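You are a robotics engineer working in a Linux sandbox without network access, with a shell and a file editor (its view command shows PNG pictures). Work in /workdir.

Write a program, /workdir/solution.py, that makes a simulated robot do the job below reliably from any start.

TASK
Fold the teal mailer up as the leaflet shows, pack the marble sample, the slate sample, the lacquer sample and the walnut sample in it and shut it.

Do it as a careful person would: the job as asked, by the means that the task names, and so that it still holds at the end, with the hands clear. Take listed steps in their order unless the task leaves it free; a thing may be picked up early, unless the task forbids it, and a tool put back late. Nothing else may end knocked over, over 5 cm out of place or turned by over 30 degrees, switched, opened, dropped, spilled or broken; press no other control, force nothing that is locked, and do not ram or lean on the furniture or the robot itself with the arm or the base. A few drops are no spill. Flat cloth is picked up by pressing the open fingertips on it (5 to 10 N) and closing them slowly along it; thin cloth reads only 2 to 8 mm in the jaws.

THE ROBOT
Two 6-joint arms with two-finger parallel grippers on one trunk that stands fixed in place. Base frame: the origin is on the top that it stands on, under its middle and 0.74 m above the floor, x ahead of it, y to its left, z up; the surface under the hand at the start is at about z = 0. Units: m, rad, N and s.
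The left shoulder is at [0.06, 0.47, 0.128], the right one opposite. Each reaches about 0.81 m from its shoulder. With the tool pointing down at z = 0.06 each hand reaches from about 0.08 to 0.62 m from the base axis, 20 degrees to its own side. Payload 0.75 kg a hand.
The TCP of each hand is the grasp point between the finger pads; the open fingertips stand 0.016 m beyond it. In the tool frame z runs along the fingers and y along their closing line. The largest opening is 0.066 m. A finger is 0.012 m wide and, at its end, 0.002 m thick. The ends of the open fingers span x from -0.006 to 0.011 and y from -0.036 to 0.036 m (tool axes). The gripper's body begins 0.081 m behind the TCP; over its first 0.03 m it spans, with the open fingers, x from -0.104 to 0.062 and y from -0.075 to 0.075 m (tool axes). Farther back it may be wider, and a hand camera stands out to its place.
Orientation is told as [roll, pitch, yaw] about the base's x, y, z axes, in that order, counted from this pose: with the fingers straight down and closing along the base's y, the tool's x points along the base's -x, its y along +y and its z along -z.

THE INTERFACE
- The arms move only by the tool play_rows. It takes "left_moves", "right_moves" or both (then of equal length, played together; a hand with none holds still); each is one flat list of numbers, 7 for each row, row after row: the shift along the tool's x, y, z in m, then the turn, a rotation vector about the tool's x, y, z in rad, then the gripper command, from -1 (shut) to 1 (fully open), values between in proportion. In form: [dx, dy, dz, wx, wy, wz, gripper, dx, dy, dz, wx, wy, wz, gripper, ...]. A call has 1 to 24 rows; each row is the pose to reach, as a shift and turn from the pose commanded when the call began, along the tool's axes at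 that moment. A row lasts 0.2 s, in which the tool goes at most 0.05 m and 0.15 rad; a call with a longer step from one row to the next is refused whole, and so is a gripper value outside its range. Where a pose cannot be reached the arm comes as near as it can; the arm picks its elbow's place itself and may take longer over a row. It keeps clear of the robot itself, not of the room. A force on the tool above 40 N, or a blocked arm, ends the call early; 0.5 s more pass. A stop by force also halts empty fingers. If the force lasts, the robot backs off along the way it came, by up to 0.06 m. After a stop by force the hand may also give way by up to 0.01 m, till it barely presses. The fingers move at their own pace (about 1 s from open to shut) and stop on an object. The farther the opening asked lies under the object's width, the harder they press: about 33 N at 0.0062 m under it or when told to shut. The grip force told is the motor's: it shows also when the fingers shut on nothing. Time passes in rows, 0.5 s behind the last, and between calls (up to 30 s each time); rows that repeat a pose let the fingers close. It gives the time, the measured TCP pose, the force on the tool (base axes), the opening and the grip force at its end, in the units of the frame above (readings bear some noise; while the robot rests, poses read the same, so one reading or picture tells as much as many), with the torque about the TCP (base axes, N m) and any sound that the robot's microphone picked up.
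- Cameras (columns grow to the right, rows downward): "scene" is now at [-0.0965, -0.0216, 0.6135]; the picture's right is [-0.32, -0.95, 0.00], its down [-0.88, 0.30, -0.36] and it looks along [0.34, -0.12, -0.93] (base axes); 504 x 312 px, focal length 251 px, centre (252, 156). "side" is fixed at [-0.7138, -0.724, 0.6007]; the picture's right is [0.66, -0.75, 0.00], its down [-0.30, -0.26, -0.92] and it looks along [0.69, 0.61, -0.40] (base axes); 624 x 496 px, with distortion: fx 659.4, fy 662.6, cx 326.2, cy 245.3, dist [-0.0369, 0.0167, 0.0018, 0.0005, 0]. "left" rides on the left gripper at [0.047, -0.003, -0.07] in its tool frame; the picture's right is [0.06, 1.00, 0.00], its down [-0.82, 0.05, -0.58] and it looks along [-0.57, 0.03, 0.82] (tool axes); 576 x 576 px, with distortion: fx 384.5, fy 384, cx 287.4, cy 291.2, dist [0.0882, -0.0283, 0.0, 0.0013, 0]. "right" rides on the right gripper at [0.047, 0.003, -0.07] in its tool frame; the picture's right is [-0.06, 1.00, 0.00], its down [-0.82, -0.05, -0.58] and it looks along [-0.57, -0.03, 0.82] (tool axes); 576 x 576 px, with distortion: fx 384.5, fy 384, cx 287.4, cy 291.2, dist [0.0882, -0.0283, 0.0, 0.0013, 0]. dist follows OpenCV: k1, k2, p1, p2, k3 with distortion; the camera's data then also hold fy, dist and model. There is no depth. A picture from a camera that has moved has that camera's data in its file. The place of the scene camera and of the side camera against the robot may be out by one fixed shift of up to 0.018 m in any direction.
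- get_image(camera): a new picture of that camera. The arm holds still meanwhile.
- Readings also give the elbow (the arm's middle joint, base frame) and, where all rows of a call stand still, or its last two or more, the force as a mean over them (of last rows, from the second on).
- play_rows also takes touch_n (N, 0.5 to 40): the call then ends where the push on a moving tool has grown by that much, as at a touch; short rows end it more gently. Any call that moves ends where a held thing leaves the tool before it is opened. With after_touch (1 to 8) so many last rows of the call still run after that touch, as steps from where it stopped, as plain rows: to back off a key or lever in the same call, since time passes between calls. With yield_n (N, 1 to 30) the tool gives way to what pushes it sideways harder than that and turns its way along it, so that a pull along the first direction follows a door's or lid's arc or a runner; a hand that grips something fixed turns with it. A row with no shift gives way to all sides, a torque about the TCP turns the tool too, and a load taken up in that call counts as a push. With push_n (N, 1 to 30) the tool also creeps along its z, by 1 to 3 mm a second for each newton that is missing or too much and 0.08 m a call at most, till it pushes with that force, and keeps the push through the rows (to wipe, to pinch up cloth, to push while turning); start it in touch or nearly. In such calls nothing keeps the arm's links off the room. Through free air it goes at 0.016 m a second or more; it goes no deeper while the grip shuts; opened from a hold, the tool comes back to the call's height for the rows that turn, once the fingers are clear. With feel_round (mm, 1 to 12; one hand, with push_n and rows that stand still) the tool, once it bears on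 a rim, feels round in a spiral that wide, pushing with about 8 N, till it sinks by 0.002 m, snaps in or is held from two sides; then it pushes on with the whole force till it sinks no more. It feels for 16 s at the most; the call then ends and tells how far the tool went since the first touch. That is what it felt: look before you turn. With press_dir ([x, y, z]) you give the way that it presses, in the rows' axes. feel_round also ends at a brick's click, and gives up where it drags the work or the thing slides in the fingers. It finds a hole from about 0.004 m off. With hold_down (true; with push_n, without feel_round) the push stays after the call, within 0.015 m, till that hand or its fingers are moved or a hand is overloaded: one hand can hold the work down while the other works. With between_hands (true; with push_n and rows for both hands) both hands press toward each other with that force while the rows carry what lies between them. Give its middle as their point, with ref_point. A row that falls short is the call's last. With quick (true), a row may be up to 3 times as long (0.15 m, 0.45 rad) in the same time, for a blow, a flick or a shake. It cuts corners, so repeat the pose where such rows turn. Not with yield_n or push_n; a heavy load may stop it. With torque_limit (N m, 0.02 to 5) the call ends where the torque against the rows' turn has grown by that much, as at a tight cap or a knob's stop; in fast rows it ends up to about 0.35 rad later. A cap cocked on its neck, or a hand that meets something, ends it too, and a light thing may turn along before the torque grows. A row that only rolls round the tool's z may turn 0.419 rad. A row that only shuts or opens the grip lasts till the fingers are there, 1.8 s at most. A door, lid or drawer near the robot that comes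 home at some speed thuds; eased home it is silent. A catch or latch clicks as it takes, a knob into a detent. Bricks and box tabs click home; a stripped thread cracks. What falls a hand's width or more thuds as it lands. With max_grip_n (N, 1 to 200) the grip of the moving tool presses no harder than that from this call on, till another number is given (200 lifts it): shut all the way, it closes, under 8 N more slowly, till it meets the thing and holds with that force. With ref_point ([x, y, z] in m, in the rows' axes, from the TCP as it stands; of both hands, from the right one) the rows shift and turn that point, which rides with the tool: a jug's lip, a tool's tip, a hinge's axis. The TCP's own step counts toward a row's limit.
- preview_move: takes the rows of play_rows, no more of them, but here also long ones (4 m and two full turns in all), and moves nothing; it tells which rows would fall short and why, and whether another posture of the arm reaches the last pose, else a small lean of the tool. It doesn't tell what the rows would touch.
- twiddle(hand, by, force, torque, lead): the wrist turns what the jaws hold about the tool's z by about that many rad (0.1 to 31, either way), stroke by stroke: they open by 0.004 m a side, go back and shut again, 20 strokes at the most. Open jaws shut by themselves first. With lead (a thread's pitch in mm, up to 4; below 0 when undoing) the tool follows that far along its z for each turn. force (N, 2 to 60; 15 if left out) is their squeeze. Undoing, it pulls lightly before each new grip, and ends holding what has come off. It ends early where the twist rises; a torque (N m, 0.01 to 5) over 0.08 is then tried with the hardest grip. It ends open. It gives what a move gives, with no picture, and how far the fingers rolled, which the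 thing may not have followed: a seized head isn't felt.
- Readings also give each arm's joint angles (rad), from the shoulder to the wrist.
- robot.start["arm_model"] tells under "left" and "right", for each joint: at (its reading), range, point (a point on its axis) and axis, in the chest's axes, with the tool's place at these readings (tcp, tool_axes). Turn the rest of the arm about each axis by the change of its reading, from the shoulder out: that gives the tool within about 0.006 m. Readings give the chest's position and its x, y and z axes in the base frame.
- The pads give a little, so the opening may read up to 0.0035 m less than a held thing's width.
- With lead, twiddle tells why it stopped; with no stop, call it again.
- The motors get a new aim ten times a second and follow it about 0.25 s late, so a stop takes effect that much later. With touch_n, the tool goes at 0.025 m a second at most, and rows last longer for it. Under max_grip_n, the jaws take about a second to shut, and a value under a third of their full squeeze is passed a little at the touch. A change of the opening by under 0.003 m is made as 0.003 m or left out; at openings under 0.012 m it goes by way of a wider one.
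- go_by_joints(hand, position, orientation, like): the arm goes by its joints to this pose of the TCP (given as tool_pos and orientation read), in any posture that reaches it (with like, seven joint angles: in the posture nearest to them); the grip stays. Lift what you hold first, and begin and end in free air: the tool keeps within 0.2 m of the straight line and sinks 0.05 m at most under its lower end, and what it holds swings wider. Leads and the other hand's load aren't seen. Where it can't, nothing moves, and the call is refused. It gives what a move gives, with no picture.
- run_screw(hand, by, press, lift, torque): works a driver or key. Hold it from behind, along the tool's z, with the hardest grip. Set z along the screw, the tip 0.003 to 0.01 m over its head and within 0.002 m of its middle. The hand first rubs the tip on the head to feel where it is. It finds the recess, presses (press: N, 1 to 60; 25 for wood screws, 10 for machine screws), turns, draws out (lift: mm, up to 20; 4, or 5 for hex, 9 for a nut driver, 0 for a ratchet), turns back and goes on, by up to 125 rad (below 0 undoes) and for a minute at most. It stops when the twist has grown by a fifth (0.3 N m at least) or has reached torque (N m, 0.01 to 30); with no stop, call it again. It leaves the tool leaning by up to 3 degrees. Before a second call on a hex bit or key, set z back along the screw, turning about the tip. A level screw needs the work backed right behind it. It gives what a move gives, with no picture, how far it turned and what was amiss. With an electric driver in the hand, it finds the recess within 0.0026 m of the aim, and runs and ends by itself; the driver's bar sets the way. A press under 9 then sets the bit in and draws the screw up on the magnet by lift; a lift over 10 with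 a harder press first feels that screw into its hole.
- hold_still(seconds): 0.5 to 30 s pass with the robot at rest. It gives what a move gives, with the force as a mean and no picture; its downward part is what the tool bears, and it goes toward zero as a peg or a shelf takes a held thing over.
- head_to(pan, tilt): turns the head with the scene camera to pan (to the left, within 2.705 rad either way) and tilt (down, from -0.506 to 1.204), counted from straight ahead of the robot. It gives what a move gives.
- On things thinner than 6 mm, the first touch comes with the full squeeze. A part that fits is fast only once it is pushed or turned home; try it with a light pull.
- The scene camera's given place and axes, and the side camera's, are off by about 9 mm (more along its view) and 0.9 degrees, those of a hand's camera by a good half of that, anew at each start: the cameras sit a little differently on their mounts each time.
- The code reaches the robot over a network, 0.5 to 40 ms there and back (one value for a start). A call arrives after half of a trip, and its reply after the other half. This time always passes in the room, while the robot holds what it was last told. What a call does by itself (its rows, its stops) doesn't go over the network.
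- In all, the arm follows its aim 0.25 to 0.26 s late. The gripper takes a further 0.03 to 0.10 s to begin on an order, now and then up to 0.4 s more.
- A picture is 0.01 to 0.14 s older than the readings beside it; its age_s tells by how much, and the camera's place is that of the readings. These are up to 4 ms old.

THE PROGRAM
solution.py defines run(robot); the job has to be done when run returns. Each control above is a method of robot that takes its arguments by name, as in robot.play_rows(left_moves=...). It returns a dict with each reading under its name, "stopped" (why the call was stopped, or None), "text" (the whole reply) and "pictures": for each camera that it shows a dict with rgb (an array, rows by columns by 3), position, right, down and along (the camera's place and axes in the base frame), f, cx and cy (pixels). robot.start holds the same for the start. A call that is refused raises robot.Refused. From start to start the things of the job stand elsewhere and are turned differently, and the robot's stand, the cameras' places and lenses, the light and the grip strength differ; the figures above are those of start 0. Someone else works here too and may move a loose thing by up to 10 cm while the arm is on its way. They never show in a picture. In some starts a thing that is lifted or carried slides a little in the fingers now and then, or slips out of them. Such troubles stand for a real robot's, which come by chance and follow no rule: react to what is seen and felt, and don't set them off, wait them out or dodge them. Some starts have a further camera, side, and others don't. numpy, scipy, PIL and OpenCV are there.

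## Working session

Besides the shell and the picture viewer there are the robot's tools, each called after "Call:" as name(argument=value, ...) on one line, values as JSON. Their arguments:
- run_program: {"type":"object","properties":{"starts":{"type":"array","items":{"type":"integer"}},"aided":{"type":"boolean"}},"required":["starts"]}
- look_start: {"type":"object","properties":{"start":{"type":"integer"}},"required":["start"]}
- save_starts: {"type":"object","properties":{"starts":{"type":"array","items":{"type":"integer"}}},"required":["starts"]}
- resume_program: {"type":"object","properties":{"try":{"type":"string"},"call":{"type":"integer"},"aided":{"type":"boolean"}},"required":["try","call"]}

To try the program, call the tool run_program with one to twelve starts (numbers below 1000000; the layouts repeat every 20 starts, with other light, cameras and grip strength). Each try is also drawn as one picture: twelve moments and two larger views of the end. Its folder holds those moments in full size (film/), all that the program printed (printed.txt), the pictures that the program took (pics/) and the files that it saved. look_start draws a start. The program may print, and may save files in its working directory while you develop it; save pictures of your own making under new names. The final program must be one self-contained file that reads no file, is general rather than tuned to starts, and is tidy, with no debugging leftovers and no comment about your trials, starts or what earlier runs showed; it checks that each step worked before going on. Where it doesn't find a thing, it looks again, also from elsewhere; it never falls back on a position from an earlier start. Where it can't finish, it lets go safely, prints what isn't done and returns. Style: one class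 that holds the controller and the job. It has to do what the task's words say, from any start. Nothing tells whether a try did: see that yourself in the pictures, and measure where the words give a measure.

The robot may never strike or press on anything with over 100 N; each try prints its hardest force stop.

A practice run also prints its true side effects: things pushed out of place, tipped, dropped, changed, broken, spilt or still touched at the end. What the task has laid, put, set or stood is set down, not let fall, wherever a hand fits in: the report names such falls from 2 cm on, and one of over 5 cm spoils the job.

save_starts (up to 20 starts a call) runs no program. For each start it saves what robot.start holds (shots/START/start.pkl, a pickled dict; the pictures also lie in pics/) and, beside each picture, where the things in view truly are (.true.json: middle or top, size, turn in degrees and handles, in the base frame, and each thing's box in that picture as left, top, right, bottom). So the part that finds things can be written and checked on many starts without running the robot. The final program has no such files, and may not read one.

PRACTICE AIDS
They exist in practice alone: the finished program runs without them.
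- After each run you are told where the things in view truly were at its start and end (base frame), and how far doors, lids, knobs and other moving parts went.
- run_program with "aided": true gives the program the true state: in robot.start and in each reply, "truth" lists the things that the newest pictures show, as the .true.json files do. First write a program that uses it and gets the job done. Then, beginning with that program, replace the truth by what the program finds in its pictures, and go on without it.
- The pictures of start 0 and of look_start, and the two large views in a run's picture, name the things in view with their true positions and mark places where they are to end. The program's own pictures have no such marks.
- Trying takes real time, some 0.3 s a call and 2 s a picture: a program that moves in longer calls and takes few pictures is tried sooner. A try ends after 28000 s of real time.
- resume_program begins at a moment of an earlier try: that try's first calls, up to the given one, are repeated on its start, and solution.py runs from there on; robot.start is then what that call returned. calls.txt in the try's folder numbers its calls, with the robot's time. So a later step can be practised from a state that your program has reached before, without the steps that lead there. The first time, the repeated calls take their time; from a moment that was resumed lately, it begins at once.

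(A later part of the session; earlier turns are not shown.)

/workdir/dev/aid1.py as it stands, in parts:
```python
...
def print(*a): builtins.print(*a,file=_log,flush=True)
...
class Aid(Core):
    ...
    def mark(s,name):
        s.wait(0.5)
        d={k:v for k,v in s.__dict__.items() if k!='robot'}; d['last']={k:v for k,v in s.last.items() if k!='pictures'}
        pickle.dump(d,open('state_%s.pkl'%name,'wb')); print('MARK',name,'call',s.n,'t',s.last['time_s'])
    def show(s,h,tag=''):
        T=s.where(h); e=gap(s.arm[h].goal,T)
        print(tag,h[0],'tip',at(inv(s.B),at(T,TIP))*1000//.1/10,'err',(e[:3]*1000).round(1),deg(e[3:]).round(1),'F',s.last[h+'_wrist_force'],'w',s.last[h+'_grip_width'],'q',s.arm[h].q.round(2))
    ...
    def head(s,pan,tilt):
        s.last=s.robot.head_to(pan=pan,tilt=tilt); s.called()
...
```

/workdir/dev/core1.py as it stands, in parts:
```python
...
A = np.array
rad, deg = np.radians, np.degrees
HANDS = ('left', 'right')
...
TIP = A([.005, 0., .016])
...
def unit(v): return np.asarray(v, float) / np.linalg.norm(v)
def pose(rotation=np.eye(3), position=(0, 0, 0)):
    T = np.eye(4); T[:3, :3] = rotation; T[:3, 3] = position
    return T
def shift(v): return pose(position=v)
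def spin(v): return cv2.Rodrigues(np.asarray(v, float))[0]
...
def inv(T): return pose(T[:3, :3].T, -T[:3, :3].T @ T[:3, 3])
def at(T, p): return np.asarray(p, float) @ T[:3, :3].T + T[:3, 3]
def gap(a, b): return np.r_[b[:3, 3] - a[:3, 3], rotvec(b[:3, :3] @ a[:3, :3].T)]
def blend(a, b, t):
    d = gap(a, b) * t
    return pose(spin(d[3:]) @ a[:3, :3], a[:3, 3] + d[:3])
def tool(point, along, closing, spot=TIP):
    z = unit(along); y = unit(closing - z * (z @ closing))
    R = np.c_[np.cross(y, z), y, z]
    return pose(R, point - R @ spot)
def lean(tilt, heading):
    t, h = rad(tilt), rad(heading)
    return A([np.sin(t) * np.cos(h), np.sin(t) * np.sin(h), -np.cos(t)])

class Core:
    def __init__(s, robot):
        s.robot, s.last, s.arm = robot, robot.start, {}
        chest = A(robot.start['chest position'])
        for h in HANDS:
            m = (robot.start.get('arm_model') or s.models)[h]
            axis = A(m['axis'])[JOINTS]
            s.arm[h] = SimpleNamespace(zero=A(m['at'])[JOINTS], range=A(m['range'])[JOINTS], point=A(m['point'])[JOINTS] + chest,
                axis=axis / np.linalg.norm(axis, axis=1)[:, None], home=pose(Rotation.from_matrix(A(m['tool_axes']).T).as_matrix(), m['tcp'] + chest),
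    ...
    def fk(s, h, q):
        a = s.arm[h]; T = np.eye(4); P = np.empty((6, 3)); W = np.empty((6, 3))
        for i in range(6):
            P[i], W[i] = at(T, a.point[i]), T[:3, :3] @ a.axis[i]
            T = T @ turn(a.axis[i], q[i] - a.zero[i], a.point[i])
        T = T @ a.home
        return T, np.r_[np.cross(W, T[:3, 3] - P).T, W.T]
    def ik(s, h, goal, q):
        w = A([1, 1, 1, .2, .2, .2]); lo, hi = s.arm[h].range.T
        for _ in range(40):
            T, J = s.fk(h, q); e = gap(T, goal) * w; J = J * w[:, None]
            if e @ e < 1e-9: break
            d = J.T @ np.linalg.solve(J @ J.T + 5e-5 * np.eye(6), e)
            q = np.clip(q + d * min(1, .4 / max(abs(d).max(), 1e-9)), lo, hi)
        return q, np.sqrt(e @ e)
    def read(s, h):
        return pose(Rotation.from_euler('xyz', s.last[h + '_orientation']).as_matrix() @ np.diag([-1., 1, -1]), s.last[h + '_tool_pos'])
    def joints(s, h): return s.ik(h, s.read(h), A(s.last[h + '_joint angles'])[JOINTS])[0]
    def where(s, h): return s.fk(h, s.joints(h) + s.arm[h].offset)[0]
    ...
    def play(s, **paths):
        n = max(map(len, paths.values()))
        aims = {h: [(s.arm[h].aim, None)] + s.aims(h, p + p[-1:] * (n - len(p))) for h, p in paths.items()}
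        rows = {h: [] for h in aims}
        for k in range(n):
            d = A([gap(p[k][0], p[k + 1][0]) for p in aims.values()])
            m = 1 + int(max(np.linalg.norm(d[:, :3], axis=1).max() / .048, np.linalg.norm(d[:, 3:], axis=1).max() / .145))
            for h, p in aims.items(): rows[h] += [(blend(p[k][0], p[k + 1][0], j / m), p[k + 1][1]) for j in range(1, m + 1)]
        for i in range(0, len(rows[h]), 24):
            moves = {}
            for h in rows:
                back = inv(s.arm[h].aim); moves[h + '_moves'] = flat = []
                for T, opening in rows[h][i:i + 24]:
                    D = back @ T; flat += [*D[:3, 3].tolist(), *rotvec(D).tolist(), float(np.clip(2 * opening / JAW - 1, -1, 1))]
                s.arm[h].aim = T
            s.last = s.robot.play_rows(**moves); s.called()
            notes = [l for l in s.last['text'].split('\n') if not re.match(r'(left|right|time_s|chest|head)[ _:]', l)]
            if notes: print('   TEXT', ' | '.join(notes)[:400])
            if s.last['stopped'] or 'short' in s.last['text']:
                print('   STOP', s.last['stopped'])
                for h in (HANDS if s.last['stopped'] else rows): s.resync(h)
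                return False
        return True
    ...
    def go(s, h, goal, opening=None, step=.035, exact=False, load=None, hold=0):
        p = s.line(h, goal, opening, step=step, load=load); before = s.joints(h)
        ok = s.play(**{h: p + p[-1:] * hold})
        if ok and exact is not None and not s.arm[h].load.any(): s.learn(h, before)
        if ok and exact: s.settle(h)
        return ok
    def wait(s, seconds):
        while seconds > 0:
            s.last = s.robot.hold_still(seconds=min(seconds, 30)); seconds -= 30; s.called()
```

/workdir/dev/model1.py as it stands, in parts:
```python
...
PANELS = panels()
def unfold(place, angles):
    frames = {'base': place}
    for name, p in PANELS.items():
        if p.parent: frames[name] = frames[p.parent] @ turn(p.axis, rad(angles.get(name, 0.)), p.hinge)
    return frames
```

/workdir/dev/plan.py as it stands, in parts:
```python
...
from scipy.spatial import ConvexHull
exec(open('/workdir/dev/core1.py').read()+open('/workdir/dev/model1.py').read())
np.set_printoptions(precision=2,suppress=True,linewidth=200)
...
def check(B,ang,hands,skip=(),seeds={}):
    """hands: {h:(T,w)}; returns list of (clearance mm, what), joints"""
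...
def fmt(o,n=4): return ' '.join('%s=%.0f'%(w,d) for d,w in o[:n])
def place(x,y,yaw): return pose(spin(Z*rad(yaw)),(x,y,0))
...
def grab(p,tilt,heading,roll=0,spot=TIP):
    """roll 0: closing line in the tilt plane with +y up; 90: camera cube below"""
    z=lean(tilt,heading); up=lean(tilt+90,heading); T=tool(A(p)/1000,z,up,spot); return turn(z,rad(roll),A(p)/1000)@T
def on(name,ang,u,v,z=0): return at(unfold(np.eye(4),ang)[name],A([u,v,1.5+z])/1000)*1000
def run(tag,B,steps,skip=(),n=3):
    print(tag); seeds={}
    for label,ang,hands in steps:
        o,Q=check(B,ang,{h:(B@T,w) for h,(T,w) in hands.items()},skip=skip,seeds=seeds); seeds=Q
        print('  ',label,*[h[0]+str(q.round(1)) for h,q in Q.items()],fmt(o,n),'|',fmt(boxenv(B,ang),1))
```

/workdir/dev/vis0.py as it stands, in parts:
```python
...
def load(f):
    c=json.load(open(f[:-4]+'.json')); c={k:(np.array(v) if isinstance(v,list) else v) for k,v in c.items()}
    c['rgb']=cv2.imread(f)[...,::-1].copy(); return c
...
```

```bash
cd /workdir/dev; cat > p4.py <<'E'
from plan import *
B=place(.08,.2,0)
def eargrip(th,e,a=35,u0=101,v0=122):
    ang={'back wall':th,'right back ear':e}
    return ang,unfold(np.eye(4),ang)['right back ear']@tool(A([u0,-v0,1.5])/1000,A([-np.sin(rad(a)),np.cos(rad(a)),0]),Z)
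hold=(grab((-10,-10,3),40,-15,180),0)
sk=[('right','right back ear'),('left','front wall')]
for P in([(0,52,10),(25,55,20),(50,50,32),(75,35,42),(100,15,47)],[(0,52,25),(25,55,30),(50,50,37),(75,40,45),(100,25,52)]):
  run('grip',B,[(p,eargrip(*p)[0],{'right':(eargrip(*p)[1],0)}) for p in P],skip=sk)
for B in(place(.12,.19,-20),place(.15,.18,-30)):
 hold=(grab((-115,0,3),47,0,180),0)
 for hd in(160,):
  run('push %d'%(hd),B,[(th,{'back wall':th},{'left':hold,'right':(grab(on('back wall',{'back wall':th},113,-20,-4),t,hd,0),0)}) for th,t in((58,70),(70,68),(90,62),(120,50),(146,40))],skip=[('right','back wall'),('right','lid'),('left','front wall')])
E
python3 p4.py
```

```text
grip
   (0, 52, 10) r[1.2 0.5 1.6 0.8 0.6 0.6] r:f+/back wall=22 r:f-/back wall=22 r:f-/table=29 | tuck flap/leaf=8
   (25, 55, 20) r[1.3 0.5 1.6 0.2 0.5 0.9] r:f+/back wall=20 r:f-/back wall=20 r:f+/right outer wall=31 | left back ear/base1=35
   (50, 50, 32) r[ 1.4  0.5  1.6 -0.2  0.5  1.1] r:f+/back wall=19 r:f-/back wall=19 r:f+/right outer wall=28 | left back ear/base1=35
   (75, 35, 42) r[ 1.5  0.4  1.7 -0.6  0.3  1.2] r:f-/right lid wing=17 r:f+/right lid wing=18 r:f+/back wall=19 | left back ear/base1=34
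   (100, 15, 47) r[ 1.6  0.4  1.8 -1.2  0.3  1.2] r:f-/right lid wing=5 r:f+/right lid wing=9 r/mast=11 | left back ear/base1=29
grip
   (0, 52, 25) r[1.1 0.7 1.4 0.9 0.9 0.4] r:f+/back wall=20 r:f-/back wall=20 r:f-/table=25 | tuck flap/leaf=8
   (25, 55, 30) r[1.3 0.5 1.5 0.5 0.7 0.7] r:f+/back wall=19 r:f-/back wall=19 r:f+/right outer wall=28 | left back ear/base1=35
   (50, 50, 37) r[1.4 0.5 1.6 0.  0.5 0.9] r:f+/back wall=18 r:f-/back wall=18 r:f+/right lid wing=26 | left back ear/base1=35
   (75, 40, 45) r[ 1.5  0.4  1.7 -0.5  0.5  1.1] r:f-/right lid wing=15 r:d405/right lid wing=18 r:f+/right lid wing=18 | left back ear/base1=34
   (100, 25, 52) r[ 1.6  0.5  1.7 -1.   0.5  1.2] r:f-/right lid wing=1 r:d405/tuck flap=5 r:d405/lid=8 | left back ear/base1=29
push 160
   58 l[ 2.4  0.2  2.4 -0.8  1.1 -2.1] r[ 1.   1.   0.9  1.3  1.3 -0.3] r:rail/lid=-5 r:rail/table=2 r:rail/tuck flap=4 | right back ear/foot=80
   70 l[ 2.4  0.2  2.4 -0.8  1.1 -2.1] r[ 1.   1.   0.9  1.3  1.3 -0.3] r:rail/lid=5 l:rail/table=6 l:f+/table=8 | right back ear/foot=79
   90 l[ 2.4  0.2  2.4 -0.8  1.1 -2.1] r[ 1.1  1.   0.9  1.1  1.2 -0.2] l:rail/table=6 l:f+/table=8 l:f-/table=14 | right back ear/foot=78
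   120 l[ 2.4  0.2  2.4 -0.8  1.1 -2.1] r[1.2 0.9 0.9 0.9 1.2 0. ] l:rail/table=6 l:f+/table=8 l:f-/table=14 | right lid wing/foot=44
   146 l[ 2.4  0.2  2.4 -0.8  1.1 -2.1] r[1.2 1.  0.8 0.7 1.2 0.2] l:rail/tuck flap=5 l:rail/table=6 l:f+/table=8 | right lid wing/foot=29
push 160
   58 l[ 2.3  0.1  2.6 -1.   1.  -2.1] r[ 1.   0.9  1.2  1.4  1.2 -0.5] r/leaf=-8 r:rail/lid=-5 l/base1=1 | left inner wall/leaf=74
   70 l[ 2.3  0.1  2.6 -1.   1.  -2.1] r[ 1.   0.9  1.2  1.4  1.1 -0.4] l/base1=1 r/leaf=4 r:rail/lid=5 | left inner wall/leaf=74
   90 l[ 2.3  0.1  2.6 -1.   1.  -2.1] r[ 1.   0.8  1.2  1.2  1.1 -0.3] l/base1=1 l:rail/table=6 l:f+/table=8 | left inner wall/leaf=74
   120 l[ 2.3  0.1  2.6 -1.   1.  -2.1] r[ 1.1  0.8  1.1  1.   1.  -0. ] l/base1=1 l:rail/table=6 l:f+/table=8 | right lid wing/foot=48
   146 l[ 2.3  0.1  2.6 -1.   1.  -2.1] r[1.2 0.8 1.  0.7 1.  0.2] l/base1=1 l:rail/tuck flap=5 l:rail/table=6 | right lid wing/foot=40
```

```bash
cd /workdir/dev
python3 - <<'E'
s=open('core1.py').read()
s=s.replace('''    def wait(s, seconds):''','''    def posture(s, h, goal):
        shoulder = s.arm[h].point[0]; wrist = at(goal, -.2 * Z) - shoulder
        waist = np.arctan2(wrist[1], wrist[0]) * s.arm[h].axis[0][2]
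        found = [s.ik(h, goal, A([waist, .2, 1.9, 0, 1., roll])) for roll in (0, -2, 2)]
        return min(found, key=lambda f: f[1] * 1e3 + abs(f[0][3]) + (f[0][4] < 0))[0]
    def swing(s, h, goal, opening=None):
        a = s.arm[h]; start, end = a.q + a.offset, s.posture(h, goal)
        n = 1 + int(max(abs(end - start) * [12, 12, 10, 7, 7, 6]))
        return s.play(**{h: [(s.fk(h, start + (end - start) * k / n)[0], opening, (0, 0, 0)) for k in range(1, n + 1)]})
    def wait(s, seconds):''')
s=s.replace('''def lean(tilt, heading):
    t, h = rad(tilt), rad(heading)
    return A([np.sin(t) * np.cos(h), np.sin(t) * np.sin(h), -np.cos(t)])
''','''def lean(tilt, heading):
    t, h = rad(tilt), rad(heading)
    return A([np.sin(t) * np.cos(h), np.sin(t) * np.sin(h), -np.cos(t)])
def hand(point, tilt, heading, roll=0, finger=0.):
    along = lean(tilt, heading)
    return tool(point, along, spin(along * rad(roll)) @ lean(tilt + 90, heading), TIP + Y * finger)
def mm(*v): return A(v, float) / 1000
def place(x, y, yaw): return pose(spin(Z * rad(yaw)), (x, y, 0))
def ramp(t, knots):
    knots = A(knots, float)
    return [np.interp(t, knots[:, 0], column) for column in knots.T[1:]]
''')
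open('core1.py','w').write(s)
E
cat > job1.py <<'E'
CREASE = 2.4
class Job(Aid):
    def look(s, tag='', cams=('scene',)): s.tr(tag, cams)
    def on(s, name, point, **angles):
        return at(unfold(s.B, {**s.ang, **angles})[name], point)
    def travel(s, h, goal, opening=0., rise=.07, back=.03):
        a = s.arm[h]
        s.go(h, shift(Z * rise) @ a.goal, load=(0, 0, 0), exact=None)
        s.swing(h, shift(Z * rise) @ goal @ shift(-Z * back), opening)
    def bear(s, h, goal, force):
        s.go(h, shift(Z * .012) @ goal, exact=True)
        s.go(h, shift(-Z * .001) @ goal, step=.005, load=(0, 0, -6))
        z = s.where(h)[2, 3] - goal[2, 3]
        s.go(h, shift(Z * z) @ goal, load=(0, 0, -force), hold=1); s.show(h, 'bear')
        return z
    def hold(s, h, u, v, tilt, heading, roll=0, force=22, **way):
        goal = s.B @ hand(mm(u, v, 4), tilt, heading, roll)
        s.travel(h, goal, **way); s.bear(h, goal, force)
    def slide(s, target, force=9, hands=HANDS):
        grips = {h: inv(s.B) @ s.arm[h].goal for h in hands}; d = gap(s.B, target)
        n = 2 + int(max(np.linalg.norm(d[:3]) / .009, abs(d[5]) / .04)); paths = {}
        for h, G in grips.items():
            way = unit((target @ G - s.B @ G)[:3, 3] + 1e-9)
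            paths[h] = [(blend(s.B, target, k / n) @ G, None, force * (.5 * way - Z)) for k in range(1, n + 1)] + [(target @ G, None, -force * Z)]
        s.play(**paths); s.B = target
    def pry(s, h, name, edge, tilt, heading, roll, push, top):
        p = PANELS[name]; inward = np.cross(p.axis, Z); radius = (p.hinge - edge) @ inward
        finger = -.001 * np.cos(rad(roll)); R = s.B[:3, :3]
        P = lambda point: s.B @ hand(point, tilt, heading, roll, finger)
        start = P(edge - inward * .014)
        s.travel(h, start); z = s.bear(h, start, 5)
        s.go(h, P(edge + Z * z), step=.005, load=R @ (push * inward - 5 * Z)); s.show(h, 'slid')
        rows = []
        for t in rad(np.arange(0, top + 1, 2.)):
            out, up = -inward * np.cos(t) + Z * np.sin(t), inward * np.sin(t) + Z * np.cos(t)
            rows.append((P(edge + Z * z + (inward + out) * radius), None, R @ (-push * out + .2 * push * up * min(1, 3 * t))))
        s.play(**{h: rows}); s.show(h, 'pried'); s.look('pried', ('scene', h))
        s.go(h, shift(R @ (-inward * .025 + Z * .02)) @ s.arm[h].goal, load=(0, 0, 0))
        return z
    def ear_grip(s, B, wall, ear, slant, finger=0.):
        F = unfold(B, {'back wall': wall, 'right back ear': ear})['right back ear']
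        return F @ tool(mm(101, -122, 1.5), A([-np.sin(rad(slant)), np.cos(rad(slant)), 0]), Z, TIP + Y * finger)
    def raise_back_wall(s):
        s.hold('left', -10, -10, 42, -15, 180); s.look('held')
        z = s.pry('right', 'right back ear', mm(92, -152, 0), 48, 100, 0, 5, 44); s.look('off', ('scene', 'right'))
        s.mark('pried')
        if s.ang['right back ear'] < 4: return
        w = .05; P = lambda v, z: s.B @ hand(mm(101, v, 0) + Z * z, 46, 108, 0, -w / 2 - .001)
        s.go('right', P(-168, .012), w, exact=True); s.go('right', P(-166, z), step=.005, load=(0, 0, -3))
        s.go('right', P(-128, z), step=.006); s.show('right', 'under'); s.look('under', ('scene', 'right'))
        s.go('right', s.ear_grip(s.B, 0, 52, 15, -w / 2 - .002), step=.008, load=(0, 0, 0))
        s.play(right=[(s.ear_grip(s.B, 0, 52, 15, -k * (w / 2 + .002)), w * k, None) for k in (.85, .7, .55, .4, .25, .1, 0, 0, 0)]); s.show('right', 'grip')
        s.look('gripped', ('scene', 'right'))
        way = [(0, 52, 15), (25, 55, 24), (50, 50, 34), (75, 37, 43), (100, 20, 47)]
        normal = lambda t: s.B[:3, :3] @ A([-np.sin(rad(t)), 0, np.cos(rad(t))])
        s.play(right=[(s.ear_grip(s.B, t, *ramp(t, way)), None, normal(t) * min(t / 5, 3 + t / 30)) for t in np.linspace(0, 100, 23)]); s.show('right', 'turned')
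        s.wait(8); s.look('turned', ('scene', 'right'))
        s.play(right=[(s.ear_grip(s.B, t, *ramp(t, way)), None, (0, 0, 0)) for t in np.linspace(100, 58, 10)]); s.look('back')
        s.go('left', s.where('left'), load=(0, 0, -9))
        B = s.B; target = place(.12, .19, -20); n = 12
        G = {h: inv(B) @ s.arm[h].goal for h in HANDS}
        s.play(left=[(blend(B, target, k / n) @ G['left'], None, (3, 0, -9)) for k in range(1, n + 1)], right=[(blend(B, target, k / n) @ G['right'], None, None) for k in range(1, n + 1)])
        s.look('carried'); s.show('right'); s.show('left')
        s.go('right', s.arm['right'].goal, .04, hold=3); s.go('right', s.arm['right'].goal @ shift(-Z * .05)); s.look('released', ('scene', 'right'))
E
cat > exp22.py <<'E'
def run(robot):
    s=Job(robot); s.head(0.5,1.2); s.look('start')
    s.hold('left',-40,70,30,-60,0,force=9,rise=.05)
    s.hold('right',170,-40,40,100,0,force=9,rise=.05)
    s.slide(place(.08,.2,0)); s.look('slid'); s.show('left'); s.show('right')
    s.raise_back_wall(); s.mark('raised')
E
cat > fake.py <<'E'
import pickle,numpy as np,sys,os
sys.path.insert(0,'/workdir/dev')
from scipy.spatial.transform import Rotation
import plan
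os.makedirs('/tmp/fk',exist_ok=True); src=open('/workdir/solution.py').read(); os.chdir('/tmp/fk')
M={}; exec(compile(src,'solution.py','exec'),M)
J=M['Job']; cur={}
def tr(s,tag='',cams=()):
    cur['s']=s
    if not hasattr(s,'B'): s.B=plan.place(.125,.146,-2.4); s.ang={n:0. for n in plan.PANELS if n!='base'}
    e=M.get('FAKE',{}).get(tag,{}); s.ang.update({k:v for k,v in e.items() if k!='B'})
    if 'B' in e: s.B=plan.place(*e['B'])
J.tr=tr; J.show=lambda *a,**k:None
class Fake:
    class Refused(Exception): pass
    def __init__(s):
        s.start=pickle.load(open('/workdir/shots/0/start.pkl','rb'))
        s.c=M['Core'](s); s.st=dict(s.start); s.st['text']='time_s: 0'; s.T={h:s.c.read(h) for h in M['HANDS']}; s.q={h:s.c.joints(h) for h in M['HANDS']}; s.w={h:.066 for h in s.T}; s.ready=False
    def head_to(s,**k): return dict(s.st)
    def hold_still(s,seconds): s.st['time_s']+=seconds; return dict(s.st)
    def play_rows(s,**k):
        f=sys._getframe(1); j=f.f_locals['s']; names=[]
        while f and f.f_code.co_name!='run': names.append('%s:%d'%(f.f_code.co_name,f.f_lineno) if f.f_back.f_code.co_name=='run' else f.f_code.co_name); f=f.f_back
        if not s.ready and 'prev' in cur: s.T=cur['prev']; s.q={h:s.c.ik(h,s.T[h],cur['q'][h])[0] for h in s.T}
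        s.ready=True
        T0=dict(s.T); R={h:np.reshape(k[h+'_moves'],(-1,7)) for h in s.T if h+'_moves' in k}; worst={}
        for i in range(len(next(iter(R.values())))):
            for h in R:
                r=R[h][i]; s.T[h]=T0[h]@M['pose'](M['spin'](r[3:6]),r[:3]); s.q[h],e=s.c.ik(h,s.T[h],s.q[h]); s.w[h]=(r[6]+1)*.033
                if e>.003: worst['fakeik']=-e*1000
            if i%2==0 and ('travel' in names or 'swing' in names or os.environ.get('ALL')):
                H={h:(s.c.fk(h,s.q[h]+j.arm[h].offset-j.arm[h].lead*1)[0] if hasattr(j.arm[h],'lead') else s.T[h],s.w[h]) for h in s.T}
                for d,w in plan.check(j.B,j.ang,H,seeds=s.q)[0]:
                    if w[0] in ''.join(h[0] for h in R) or 'hand' in w: worst[w]=min(worst.get(w,99),d)
        bad=sorted((d,w) for w,d in worst.items() if d<6)
        if bad: M['print']('CLEAR',f.f_lineno,'<'.join(names[1:]),plan.fmt(bad,4))
        for h in R:
            q=s.q[h]-j.arm[h].lead*(1 if j.arm[h].load.any() else .9); T=s.c.fk(h,q)[0]
            s.st[h+'_tool_pos']=list(T[:3,3]); s.st[h+'_orientation']=Rotation.from_matrix(T[:3,:3]@np.diag([-1.,1,-1])).as_euler('xyz')
            s.st[h+'_joint angles']=np.insert(q,2,0); s.st[h+'_grip_width']=max(s.w[h],.0018)
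        s.st['time_s']+=.5+.2*len(R[h])
        return dict(s.st)
init=J.__init__
def init2(s,robot,resume=None):
    init(s,robot,resume); s.robot=robot
    if resume:
        cur['prev']={h:s.arm[h].aim for h in s.arm}; cur['q']={h:s.arm[h].q for h in s.arm}; robot.st.update(s.last)
J.__init__=init2
F=Fake(); M['run'](F); print(open('log.txt').read(),'time',F.st['time_s'])
E
cat > mk.sh <<'E'
#!/bin/sh
cd /workdir/dev; cat core1.py model1.py aid1.py job1.py "$@" > ../solution.py
E
cat >> exp22.py <<'E'
FAKE={'off':{'right back ear':15}}
E
./mk.sh exp22.py; python3 fake.py | cut -c1-200 | head -30
```

```text
CLEAR 303 go<travel<pry<raise_back_wall:278 r:f-/lid=0 r:f+/lid=0
MARK pried call 27 t 43.800000000000004
MARK raised call 40 t 73.4
 time 73.4
```

Call:
run_program(starts=[0], aided=true)

```text
start 0: the program ran to its end; ended at 55 s after 47 calls; force stops 1, the hardest at 45 N; side effects: mailer is still touched; picture: runs/022_start0/film.png
truly, at the start (base frame, m): teal mailer middle [0.125, 0.146, 0.002], turned -92.0 degrees; marble sample middle [0.141, -0.23, 0.014], turned 179.0 degrees; teal mailer inside top [0.129, 0.146, 0.003], turned -92.0 degrees; slate sample middle [0.056, -0.318, 0.014], turned 179.0 degrees; lacquer sample middle [0.063, -0.225, 0.014], turned 173.0 degrees; walnut sample middle [0.134, -0.324, 0.014], turned 173.0 degrees; fingertip towel middle [0.454, 0.679, 0.019], its own corners [[0.475, 0.755, 0.003], [0.546, 0.674, 0.003], [0.334, 0.617, 0.003], [0.465, 0.736, 0.029]], 33% lying open; teal mailer left lid wing middle [0.315, 0.249, 0.002], turned to 0.0 degrees (shut 90.0, open 0.0); blue pyjama top middle [0.324, -0.4, 0.029], its own corners (two of the hem, then the upper outer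 ends) [[0.372, -0.42, 0.002], [0.306, -0.414, 0.001], [0.238, -0.42, 0.001], [0.389, -0.362, 0.001]], the middle of its top edge [0.269, -0.385, 0.022], 20% lying open; fingertip towel middle [0.28, 0.71, 0.023], its own corners [[0.336, 0.695, 0.003], [0.292, 0.608, 0.003], [0.227, 0.621, 0.003], [0.358, 0.745, 0.003]], 27% lying open; teal mailer left back ear middle [0.222, 0.265, 0.002], turned to 0.0 degrees (shut 90.0, open 0.0); teal mailer left inner wall middle [0.133, 0.345, 0.002], turned to 0.0 degrees (shut 90.0, open 0.0); teal mailer left wall top middle [0.132, 0.311, 0.002], turned to 0.0 degrees (shut 90.0, open 0.0); sample board middle [0.098, -0.274, 0.005], turned 176.0 degrees; teal mailer left outer wall middle [0.13, 0.276, 0.002], turned to 0.0 degrees (shut 90.0, open 0.0); teal mailer tuck flap middle [0.397, 0.135, 0.002], turned to -0.0 degrees (shut 90.0, open 0.0)
truly, at the end (base frame, m): teal mailer middle [0.102, 0.171, 0.002], turned -86.0 degrees; marble sample middle [0.141, -0.23, 0.014], turned 179.0 degrees; teal mailer inside top [0.106, 0.171, 0.003], turned -86.0 degrees; slate sample middle [0.056, -0.318, 0.014], turned 179.0 degrees; lacquer sample middle [0.063, -0.225, 0.014], turned 173.0 degrees; walnut sample middle [0.134, -0.324, 0.014], turned 173.0 degrees; teal mailer front wall middle [0.01, 0.165, 0.002], turned to 0.2 degrees (shut 90.0, open 0.0); teal mailer right back ear middle [0.201, 0.054, 0.002], turned to 0.2 degrees (shut 90.0, open 0.0); teal mailer back wall middle [0.195, 0.177, 0.002], turned to 0.0 degrees (shut 90.0, open 0.0); teal mailer right wall top middle [0.112, 0.006, 0.002], turned to -0.0 degrees (shut 90.0, open 0.0); teal mailer right inner wall middle [0.114, -0.028, 0.002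], turned to -0.0 degrees (shut 90.0, open 0.0); teal mailer right outer wall middle [0.11, 0.041, 0.002], turned to 0.0 degrees (shut 90.0, open 0.0); teal mailer right lid wing middle [0.294, 0.072, 0.002], turned to 0.3 degrees (shut 90.0, open 0.0); teal mailer right front ear middle [0.018, 0.043, 0.002], turned to 0.0 degrees (shut 90.0, open 0.0); teal mailer left outer wall middle [0.094, 0.301, 0.002], turned to 0.0 degrees (shut 90.0, open 0.0); teal mailer left front ear middle [0.003, 0.287, 0.002], turned to 0.1 degrees (shut 90.0, open 0.0)
truly, parts that move: teal mailer left lid wing turns from 90 (shut) to 0 (open) degrees: 0 at the start, 0 to 0.4 on the way, 0.4 at the end; teal mailer left back ear turns from 90 (shut) to 0 (open) degrees: 0 at the start, 0 to 0 on the way, 0 at the end; teal mailer left inner wall turns from 90 (shut) to 0 (open) degrees: 0 at the start, 0 to 0 on the way, -0 at the end; teal mailer left wall top turns from 90 (shut) to 0 (open) degrees: 0 at the start, 0 to 0 on the way, -0 at the end; teal mailer left outer wall turns from 90 (shut) to 0 (open) degrees: 0 at the start, 0 to 0.2 on the way, 0 at the end; teal mailer tuck flap turns from 90 (shut) to 0 (open) degrees: -0 at the start, -0 to 0.3 on the way, 0.3 at the end; teal mailer left front ear turns from 90 (shut) to 0 (open) degrees: -0 at the start, -0 to 0.1 on the way, 0.1 at the end; teal mailer front wall turns from 90 (shut) to 0 (open) degrees: 0 at the start, 0 to 0.2 on the way, 0.2 at the end
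```

```bash
cd /workdir/runs/022_start0; cut -c1-200 log.txt; ls pics
```

```text
TR start t 1.6 [0.125, 0.146, 0.002] -2.4 tilt 0 {}
bear l tip [-38.   71.1   2.7] err [ 2.   1.1 -0.1] [-0.3 -0.4  0. ] F [-2.0, 8.4, 23.2] w 0.0 q [ 1.73 -0.24  2.76 -1.01  0.35 -0.02]
bear r tip [169.  -43.8   1.4] err [-1.1 -3.5 -0.4] [-0.9  0.1  0.4] F [-3.0, -6.8, 14.0] w 0.0 q [1.03 0.71 1.38 0.78 0.6  0.39]
   STOP None
TR slid t 24.4 [0.108, 0.165, 0.002] 2.5 tilt 0 {}
 l tip [-42.7  80.7   2.8] err [0. 0. 0.] [0. 0. 0.] F [3.7, -7.2, 15.1] w 0.0 q [ 1.95 -0.3   2.81 -0.97  0.47  0.17]
 r tip [167.6 -36.5   0.8] err [0. 0. 0.] [0. 0. 0.] F [1.0, -11.1, 11.6] w 0.0 q [1.09 0.8  1.21 0.68 0.63 0.53]
   TEXT stops so far: 1, the hardest at 45 N | stopped in row 2 (left hand): the force on the tool passed its limit at 45 N (the readings are from after the stop); the commanded pose is now the measur
   STOP stopped in row 2 (left hand): the force on the tool passed its limit at 45 N (the readings are from after the stop); the commanded pose is now the measured one
bear l tip [-14.3  -8.7   3.1] err [0. 0. 0.] [0. 0. 0.] F [-0.9, -0.5, 3.9] w 0.0 q [ 1.92  0.22  2.3  -0.89  0.98 -2.35]
TR held t 37.5 [0.103, 0.169, 0.002] 2.4 tilt 0 {}
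   TEXT stops so far: 1, the hardest at 45 N
   TEXT stops so far: 1, the hardest at 45 N
   TEXT stops so far: 1, the hardest at 45 N
   TEXT stops so far: 1, the hardest at 45 N
   TEXT stops so far: 1, the hardest at 45 N
   TEXT stops so far: 1, the hardest at 45 N
   TEXT stops so far: 1, the hardest at 45 N
   TEXT stops so far: 1, the hardest at 45 N
bear r tip [  92.1 -165.8   -0.6] err [ 0.3 -0.4 -0. ] [ 0.2 -0.4  0.4] F [-2.4, -6.0, 9.6] w 0.0 q [ 1.05  0.43  2.03  1.6   0.5  -0.53]
   TEXT stops so far: 1, the hardest at 45 N
slid r tip [  97.  -151.6   -0.9] err [ 5.  -0.1 -0.3] [ 0.1 -0.3 -0.8] F [-0.8, -10.7, 7.1] w 0.0 q [ 1.07  0.45  1.98  1.57  0.49 -0.48]
   TEXT stops so far: 1, the hardest at 45 N
pried r tip [  88.4 -134.9   33.9] err [-3.4  0.3 -5.1] [0.  0.3 0.1] F [0.6, -0.7, -3.9] w 0.0 q [ 1.09  0.39  1.91  1.34  0.49 -0.2 ]
TR pried t 52.5 [0.102, 0.171, 0.002] 3.6 tilt 0 {}
   TEXT stops so far: 1, the hardest at 45 N
TR off t 53.3 [0.102, 0.171, 0.002] 3.6 tilt 0 {}
MARK pried call 46 t 54.3
MARK raised call 47 t 55.3
000_left.json
000_left.png
000_right.json
000_right.png
000_scene.json
000_scene.png
000_side.json
000_side.png
002_scene.json
002_scene.png
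024_scene.json
024_scene.png
036_scene.json
036_scene.png
049_scene.json
049_scene.png
050_right.json
050_right.png
052_scene.json
052_scene.png
053_right.json
053_right.png
```

View /workdir/runs/022_start0/film.png

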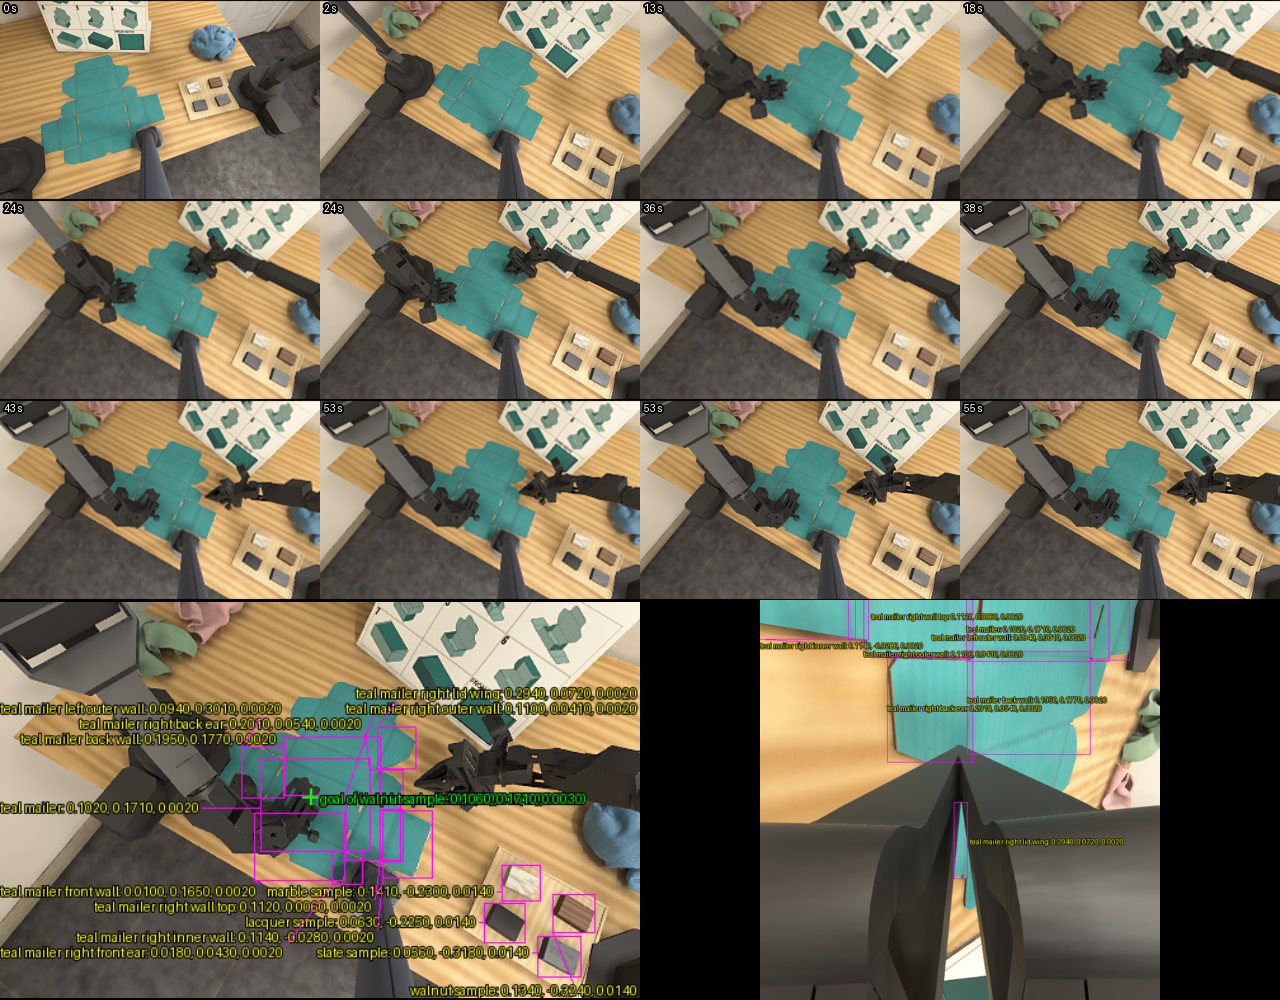

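```bash
cd /workdir/dev; python3 - <<'E'
s=open('core1.py').read()
a=s.index("            notes = [l for"); b=s.index("                for h in (HANDS if")
s=s[:a]+"""            notes = [l for l in s.last['text'].split('\\n') if l.split(':')[0] not in s.last and not l.startswith(('stops so far', 'head'))]
            if notes: print('   TEXT', ' | '.join(notes)[:500])
            if s.last['stopped'] or 'short' in s.last['text']:
"""+s[b:]
open('core1.py','w').write(s)
s=open('job1.py').read()
s=s.replace("""        s.go(h, shift(Z * z) @ goal, load=(0, 0, -force), hold=1); s.show(h, 'bear')
""","""        load = 6
        while True:
            load = min(force, load + 6, load + (31 - np.linalg.norm(s.last[h + '_wrist_force'])) / 1.5)
            s.go(h, shift(Z * z) @ goal, load=(0, 0, -load)); s.show(h, 'bear %.0f' % load)
            if load >= force or np.linalg.norm(s.last[h + '_wrist_force']) > 27: break
""")
s=s.replace("s.hold('left', -10, -10, 42, -15, 180); s.look('held')","s.hold('left', -10, -10, 42, -15, 180, 18); s.look('held')")
open('job1.py','w').write(s)
s=open('exp22.py').read()
s=s.replace("s.hold('left',-40,70,30,-60,0,force=9,rise=.05)","s.hold('left',-60,10,40,-25,180,force=9,rise=.05)")
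open('exp22.py','w').write(s)
E
sed -i 's/s.st\[h+._grip_width.\]=max/s.st[h+"_wrist_force"]=[0,0,0]; s.st[h+"_grip_width"]=max/' fake.py
./mk.sh exp22.py; python3 fake.py | cut -c1-200 | head -30
```

```text
CLEAR 306 go<travel<pry<raise_back_wall:281 r:f-/lid=0 r:f+/lid=0
MARK pried call 29 t 44.20000000000001
MARK raised call 42 t 73.80000000000001
 time 73.80000000000001
```

Call:
run_program(starts=[0], aided=true)

```text
start 0: the program ran to its end; ended at 85 s after 73 calls; force stops 0; side effects: mailer is still touched; mailer right back ear is still touched; picture: runs/023_start0/film.png
truly, at the start (base frame, m): teal mailer middle [0.125, 0.146, 0.002], turned -92.0 degrees; marble sample middle [0.141, -0.23, 0.014], turned 179.0 degrees; teal mailer inside top [0.129, 0.146, 0.003], turned -92.0 degrees; slate sample middle [0.056, -0.318, 0.014], turned 179.0 degrees; lacquer sample middle [0.063, -0.225, 0.014], turned 173.0 degrees; walnut sample middle [0.134, -0.324, 0.014], turned 173.0 degrees; fingertip towel middle [0.454, 0.679, 0.019], its own corners [[0.475, 0.755, 0.003], [0.546, 0.674, 0.003], [0.334, 0.617, 0.003], [0.465, 0.736, 0.029]], 33% lying open; teal mailer left lid wing middle [0.315, 0.249, 0.002], turned to 0.0 degrees (shut 90.0, open 0.0); blue pyjama top middle [0.324, -0.4, 0.029], its own corners (two of the hem, then the upper outer ends) [[0.372, -0.42, 0.002], [0.306, -0.414, 0.001], [0.238, -0.42, 0.001], [0.389, -0.362, 0.001]], the middle of its top edge [0.269, -0.385, 0.022], 20% lying open; fingertip towel middle [0.28, 0.71, 0.023], its own corners [[0.336, 0.695, 0.003], [0.292, 0.608, 0.003], [0.227, 0.621, 0.003], [0.358, 0.745, 0.003]], 27% lying open; teal mailer left back ear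 middle [0.222, 0.265, 0.002], turned to 0.0 degrees (shut 90.0, open 0.0); teal mailer left inner wall middle [0.133, 0.345, 0.002], turned to 0.0 degrees (shut 90.0, open 0.0); teal mailer left wall top middle [0.132, 0.311, 0.002], turned to 0.0 degrees (shut 90.0, open 0.0); sample board middle [0.098, -0.274, 0.005], turned 176.0 degrees; teal mailer left outer wall middle [0.13, 0.276, 0.002], turned to 0.0 degrees (shut 90.0, open 0.0); teal mailer tuck flap middle [0.397, 0.135, 0.002], turned to -0.0 degrees (shut 90.0, open 0.0)
truly, at the end (base frame, m): teal mailer middle [0.093, 0.186, 0.002], turned -89.0 degrees; marble sample middle [0.141, -0.23, 0.014], turned 179.0 degrees; teal mailer inside top [0.097, 0.186, 0.003], turned -89.0 degrees; slate sample middle [0.056, -0.318, 0.014], turned 179.0 degrees; lacquer sample middle [0.063, -0.225, 0.014], turned 173.0 degrees; walnut sample middle [0.134, -0.324, 0.014], turned 173.0 degrees; teal mailer right back ear middle [0.151, 0.076, 0.038], turned to 52.9 degrees (shut 90.0, open 0.0); teal mailer right outer wall middle [0.096, 0.056, 0.002], turned to 0.0 degrees (shut 90.0, open 0.0); teal mailer right wall top middle [0.096, 0.022, 0.002], turned to 0.0 degrees (shut 90.0, open 0.0); teal mailer front wall middle [0.001, 0.185, 0.002], turned to 0.1 degrees (shut 90.0, open 0.0); teal mailer right inner wall middle [0.097, -0.013, 0.002], turned to 0.0 degrees (shut 90.0, open 0.0); teal mailer back wall middle [0.169, 0.188, 0.03], turned to 62.5 degrees (shut 90.0, open 0.0); teal mailer right lid wing middle [0.214, 0.078, 0.111], turned to 0.6 degrees (shut 90.0, open 0.0); teal mailer right front ear middle [0.004, 0.062, 0.002], turned to 0.4 degrees (shut 90.0, open 0.0); teal mailer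 left outer wall middle [0.091, 0.316, 0.002], turned to 0.0 degrees (shut 90.0, open 0.0); teal mailer left front ear middle [-0.001, 0.307, 0.002], turned to 0.3 degrees (shut 90.0, open 0.0)
truly, parts that move: teal mailer left lid wing turns from 90 (shut) to 0 (open) degrees: 0 at the start, 0 to 0.9 on the way, 0.9 at the end; teal mailer left back ear turns from 90 (shut) to 0 (open) degrees: 0 at the start, 0 to 0 on the way, -0 at the end; teal mailer left inner wall turns from 90 (shut) to 0 (open) degrees: 0 at the start, 0 to 0 on the way, -0 at the end; teal mailer left wall top turns from 90 (shut) to 0 (open) degrees: 0 at the start, -0.1 to 0 on the way, -0.1 at the end; teal mailer left outer wall turns from 90 (shut) to 0 (open) degrees: 0 at the start, 0 to 0.1 on the way, 0 at the end; teal mailer tuck flap turns from 90 (shut) to 0 (open) degrees: -0 at the start, -0 to 0.4 on the way, 0.4 at the end; teal mailer lid turns from 90 (shut) to 0 (open) degrees: -0 at the start, -0 to 0.1 on the way, -0 at the end; teal mailer back wall turns from 90 (shut) to 0 (open) degrees: -0 at the start, -0.1 to 95.3 on the way, 62.5 at the end
```

```bash
cd /workdir/runs/023_start0; cut -c1-250 log.txt
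```

```text
TR start t 1.6 [0.125, 0.146, 0.002] -2.4 tilt 0 {}
bear 9 l tip [-59.7  13.7   2.8] err [ 0.4  3.6 -0.1] [ 0.2 -0.2  0.3] F [-1.1, 3.7, 18.2] w 0.0 q [ 2.01  0.14  2.4  -0.98  0.86 -2.42]
bear 9 r tip [167.8 -43.1   1.1] err [-2.1 -2.7 -0.3] [-0.5 -0.1  1. ] F [-1.0, -7.4, 15.9] w 0.0 q [1.03 0.71 1.38 0.78 0.6  0.38]
TR slid t 30.7 [0.09, 0.188, 0.002] 3.0 tilt 0 {'rlwi': 0.6}
 l tip [-67.7  23.6   2.5] err [ 1.4 -1.3 -0.4] [-0.6  0.5  0.6] F [0.7, -7.9, 11.9] w 0.0 q [ 2.26  0.11  2.45 -0.82  0.98 -2.29]
 r tip [168.  -40.6   0.5] err [ 9.9 -3.2 -0.8] [-0.4 -0.6 -0.2] F [-1.9, -8.1, 13.4] w 0.0 q [1.15 0.84 1.13 0.64 0.65 0.6 ]
bear 12 l tip [-9.7 -6.7  2.8] err [ 0.1  3.3 -0.1] [-0.2  0.4  1.1] F [-5.4, 5.1, 25.7] w 0.0 q [ 2.    0.19  2.35 -0.85  1.01 -2.3 ]
bear 15 l tip [-9.7 -6.7  2.8] err [ 0.1  3.3 -0.1] [-0.2  0.4  1.1] F [-2.8, 4.8, 29.3] w 0.0 q [ 2.    0.19  2.35 -0.85  1.01 -2.3 ]
TR held t 38.6 [0.09, 0.188, 0.002] 3.0 tilt 0 {'rlwi': 0.6}
bear 5 r tip [  93.1 -165.6   -0.9] err [ 1.2 -0.   0. ] [-0.2 -0.5  0.3] F [-1.5, -4.3, 9.3] w 0.0 q [ 1.1   0.46  1.97  1.58  0.48 -0.47]
slid r tip [  96.5 -154.4   -1. ] err [ 4.7 -2.8 -0.2] [-0.1 -0.1 -0.4] F [-2.4, -18.5, 9.5] w 0.0 q [ 1.12  0.48  1.92  1.54  0.46 -0.41]
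pried r tip [  96.9 -136.4   39.5] err [ 5.  -0.8  0.7] [ 0.1  0.  -0.6] F [0.3, -7.3, 1.0] w 0.0 q [ 1.14  0.43  1.84  1.3   0.47 -0.13]
TR pried t 53.7 [0.09, 0.188, 0.002] 3.2 tilt 0 {'rbe': 45.7, 'rlwi': 0.6}
TR off t 54.4 [0.09, 0.188, 0.002] 3.2 tilt 0 {'rbe': 17.6, 'rlwi': 0.6}
MARK pried call 47 t 55.4
under r tip [ 106.9 -117.1   17.2] err [11.6 -5.6  0.2] [-0.3 -0.4 -0.8] F [-0.9, -11.1, 8.7] w 0.0501 q [ 1.13  0.57  1.65  1.13  0.6  -0.06]
TR under t 61.5 [0.09, 0.188, 0.002] 3.2 tilt 0 {'rbe': 17.6, 'rlwi': 0.6}
grip r tip [ 101.2 -111.    19.5] err [ 0.2  0.8 -3.2] [-0.1 -0.5  0.1] F [2.7, 10.3, 0.2] w 0.0018 q [1.12 0.6  1.52 0.88 0.73 0.43]
TR gripped t 65.4 [0.091, 0.188, 0.002] 3.1 tilt 0 {'rbe': 51.3, 'rlwi': 0.6, 'bwa': 1.7}
turned r tip [  46.4 -121.    38.1] err [0. 0. 0.] [0. 0. 0.] F [3.8, -5.5, 3.7] w 0.0018 q [ 1.52  0.39  1.87 -1.17  0.27  1.34]
TR turned t 79.1 [0.09, 0.188, 0.002] 2.9 tilt 0 {'rbe': 22.5, 'rlwi': 0.6, 'bwa': 95.0}
TR back t 79.9 [0.09, 0.188, 0.002] 2.9 tilt 0 {'rbe': 22.5, 'rlwi': 0.6, 'bwa': 95.1}
TR carried t 81.7 [0.092, 0.187, 0.002] 1.9 tilt 0 {'rbe': 22.9, 'rlwi': 0.6, 'bwa': 95.3}
 r tip [  45.8 -120.7   37.5] err [0. 0. 0.] [0. 0. 0.] F [5.5, -4.1, 2.4] w 0.0018 q [ 1.53  0.39  1.87 -1.17  0.31  1.36]
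 l tip [-9.1 -6.8  3.1] err [0. 0. 0.] [0. 0. 0.] F [-9.3, -0.9, 10.9] w 0.0 q [ 1.99  0.14  2.42 -0.92  0.93 -2.31]
TR released t 83.8 [0.093, 0.186, 0.002] 1.0 tilt 0 {'rbe': 52.9, 'bwa': 62.8, 'rlwi': 0.6}
MARK raised call 73 t 84.8
```

```bash
cd /workdir/runs/023_start0; sed -n 58,80p calls.txt | cut -c1-260; ls pics | tail -12
```

```text
58 65.4 s get_image
59 65.4 s get_image
60 70.6 s play_rows
61 79.1 s hold_still
62 79.1 s get_image
63 79.1 s get_image
64 79.9 s play_rows
65 79.9 s get_image
66 80.6 s play_rows
67 81.7 s play_rows
68 81.7 s get_image
69 83.1 s play_rows
70 83.8 s play_rows
71 83.8 s get_image
72 83.8 s get_image
73 84.8 s hold_still
073_scene.json
073_scene.png
074_right.json
074_right.png
076_scene.json
076_scene.png
079_scene.json
079_scene.png
082_scene.json
082_scene.png
083_right.json
083_right.png
```

```bash
cd /workdir; cat > solution.py <<'E'
def run(robot):
    r=robot.preview_move(right_moves=[0,0,0,0,0,.05,-1, 0,0,-.01,0,0,0,-1, 0,0,.01,0,0,0,-1, 0,.01,0,0,0,0,-1, 0,-.01,0,0,0,0,-1, .01,0,0,0,0,0,-1, -.01,0,0,0,0,0,-1])
    print(r['text'])
    r=robot.play_rows(right_moves=[0,0,0,0,0,.02,-1, 0,0,0,0,0,.06,-1,0,0,0,0,0,.1,-1])
    print(r['text'], list(r))
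E
```

```text
(no output)
```

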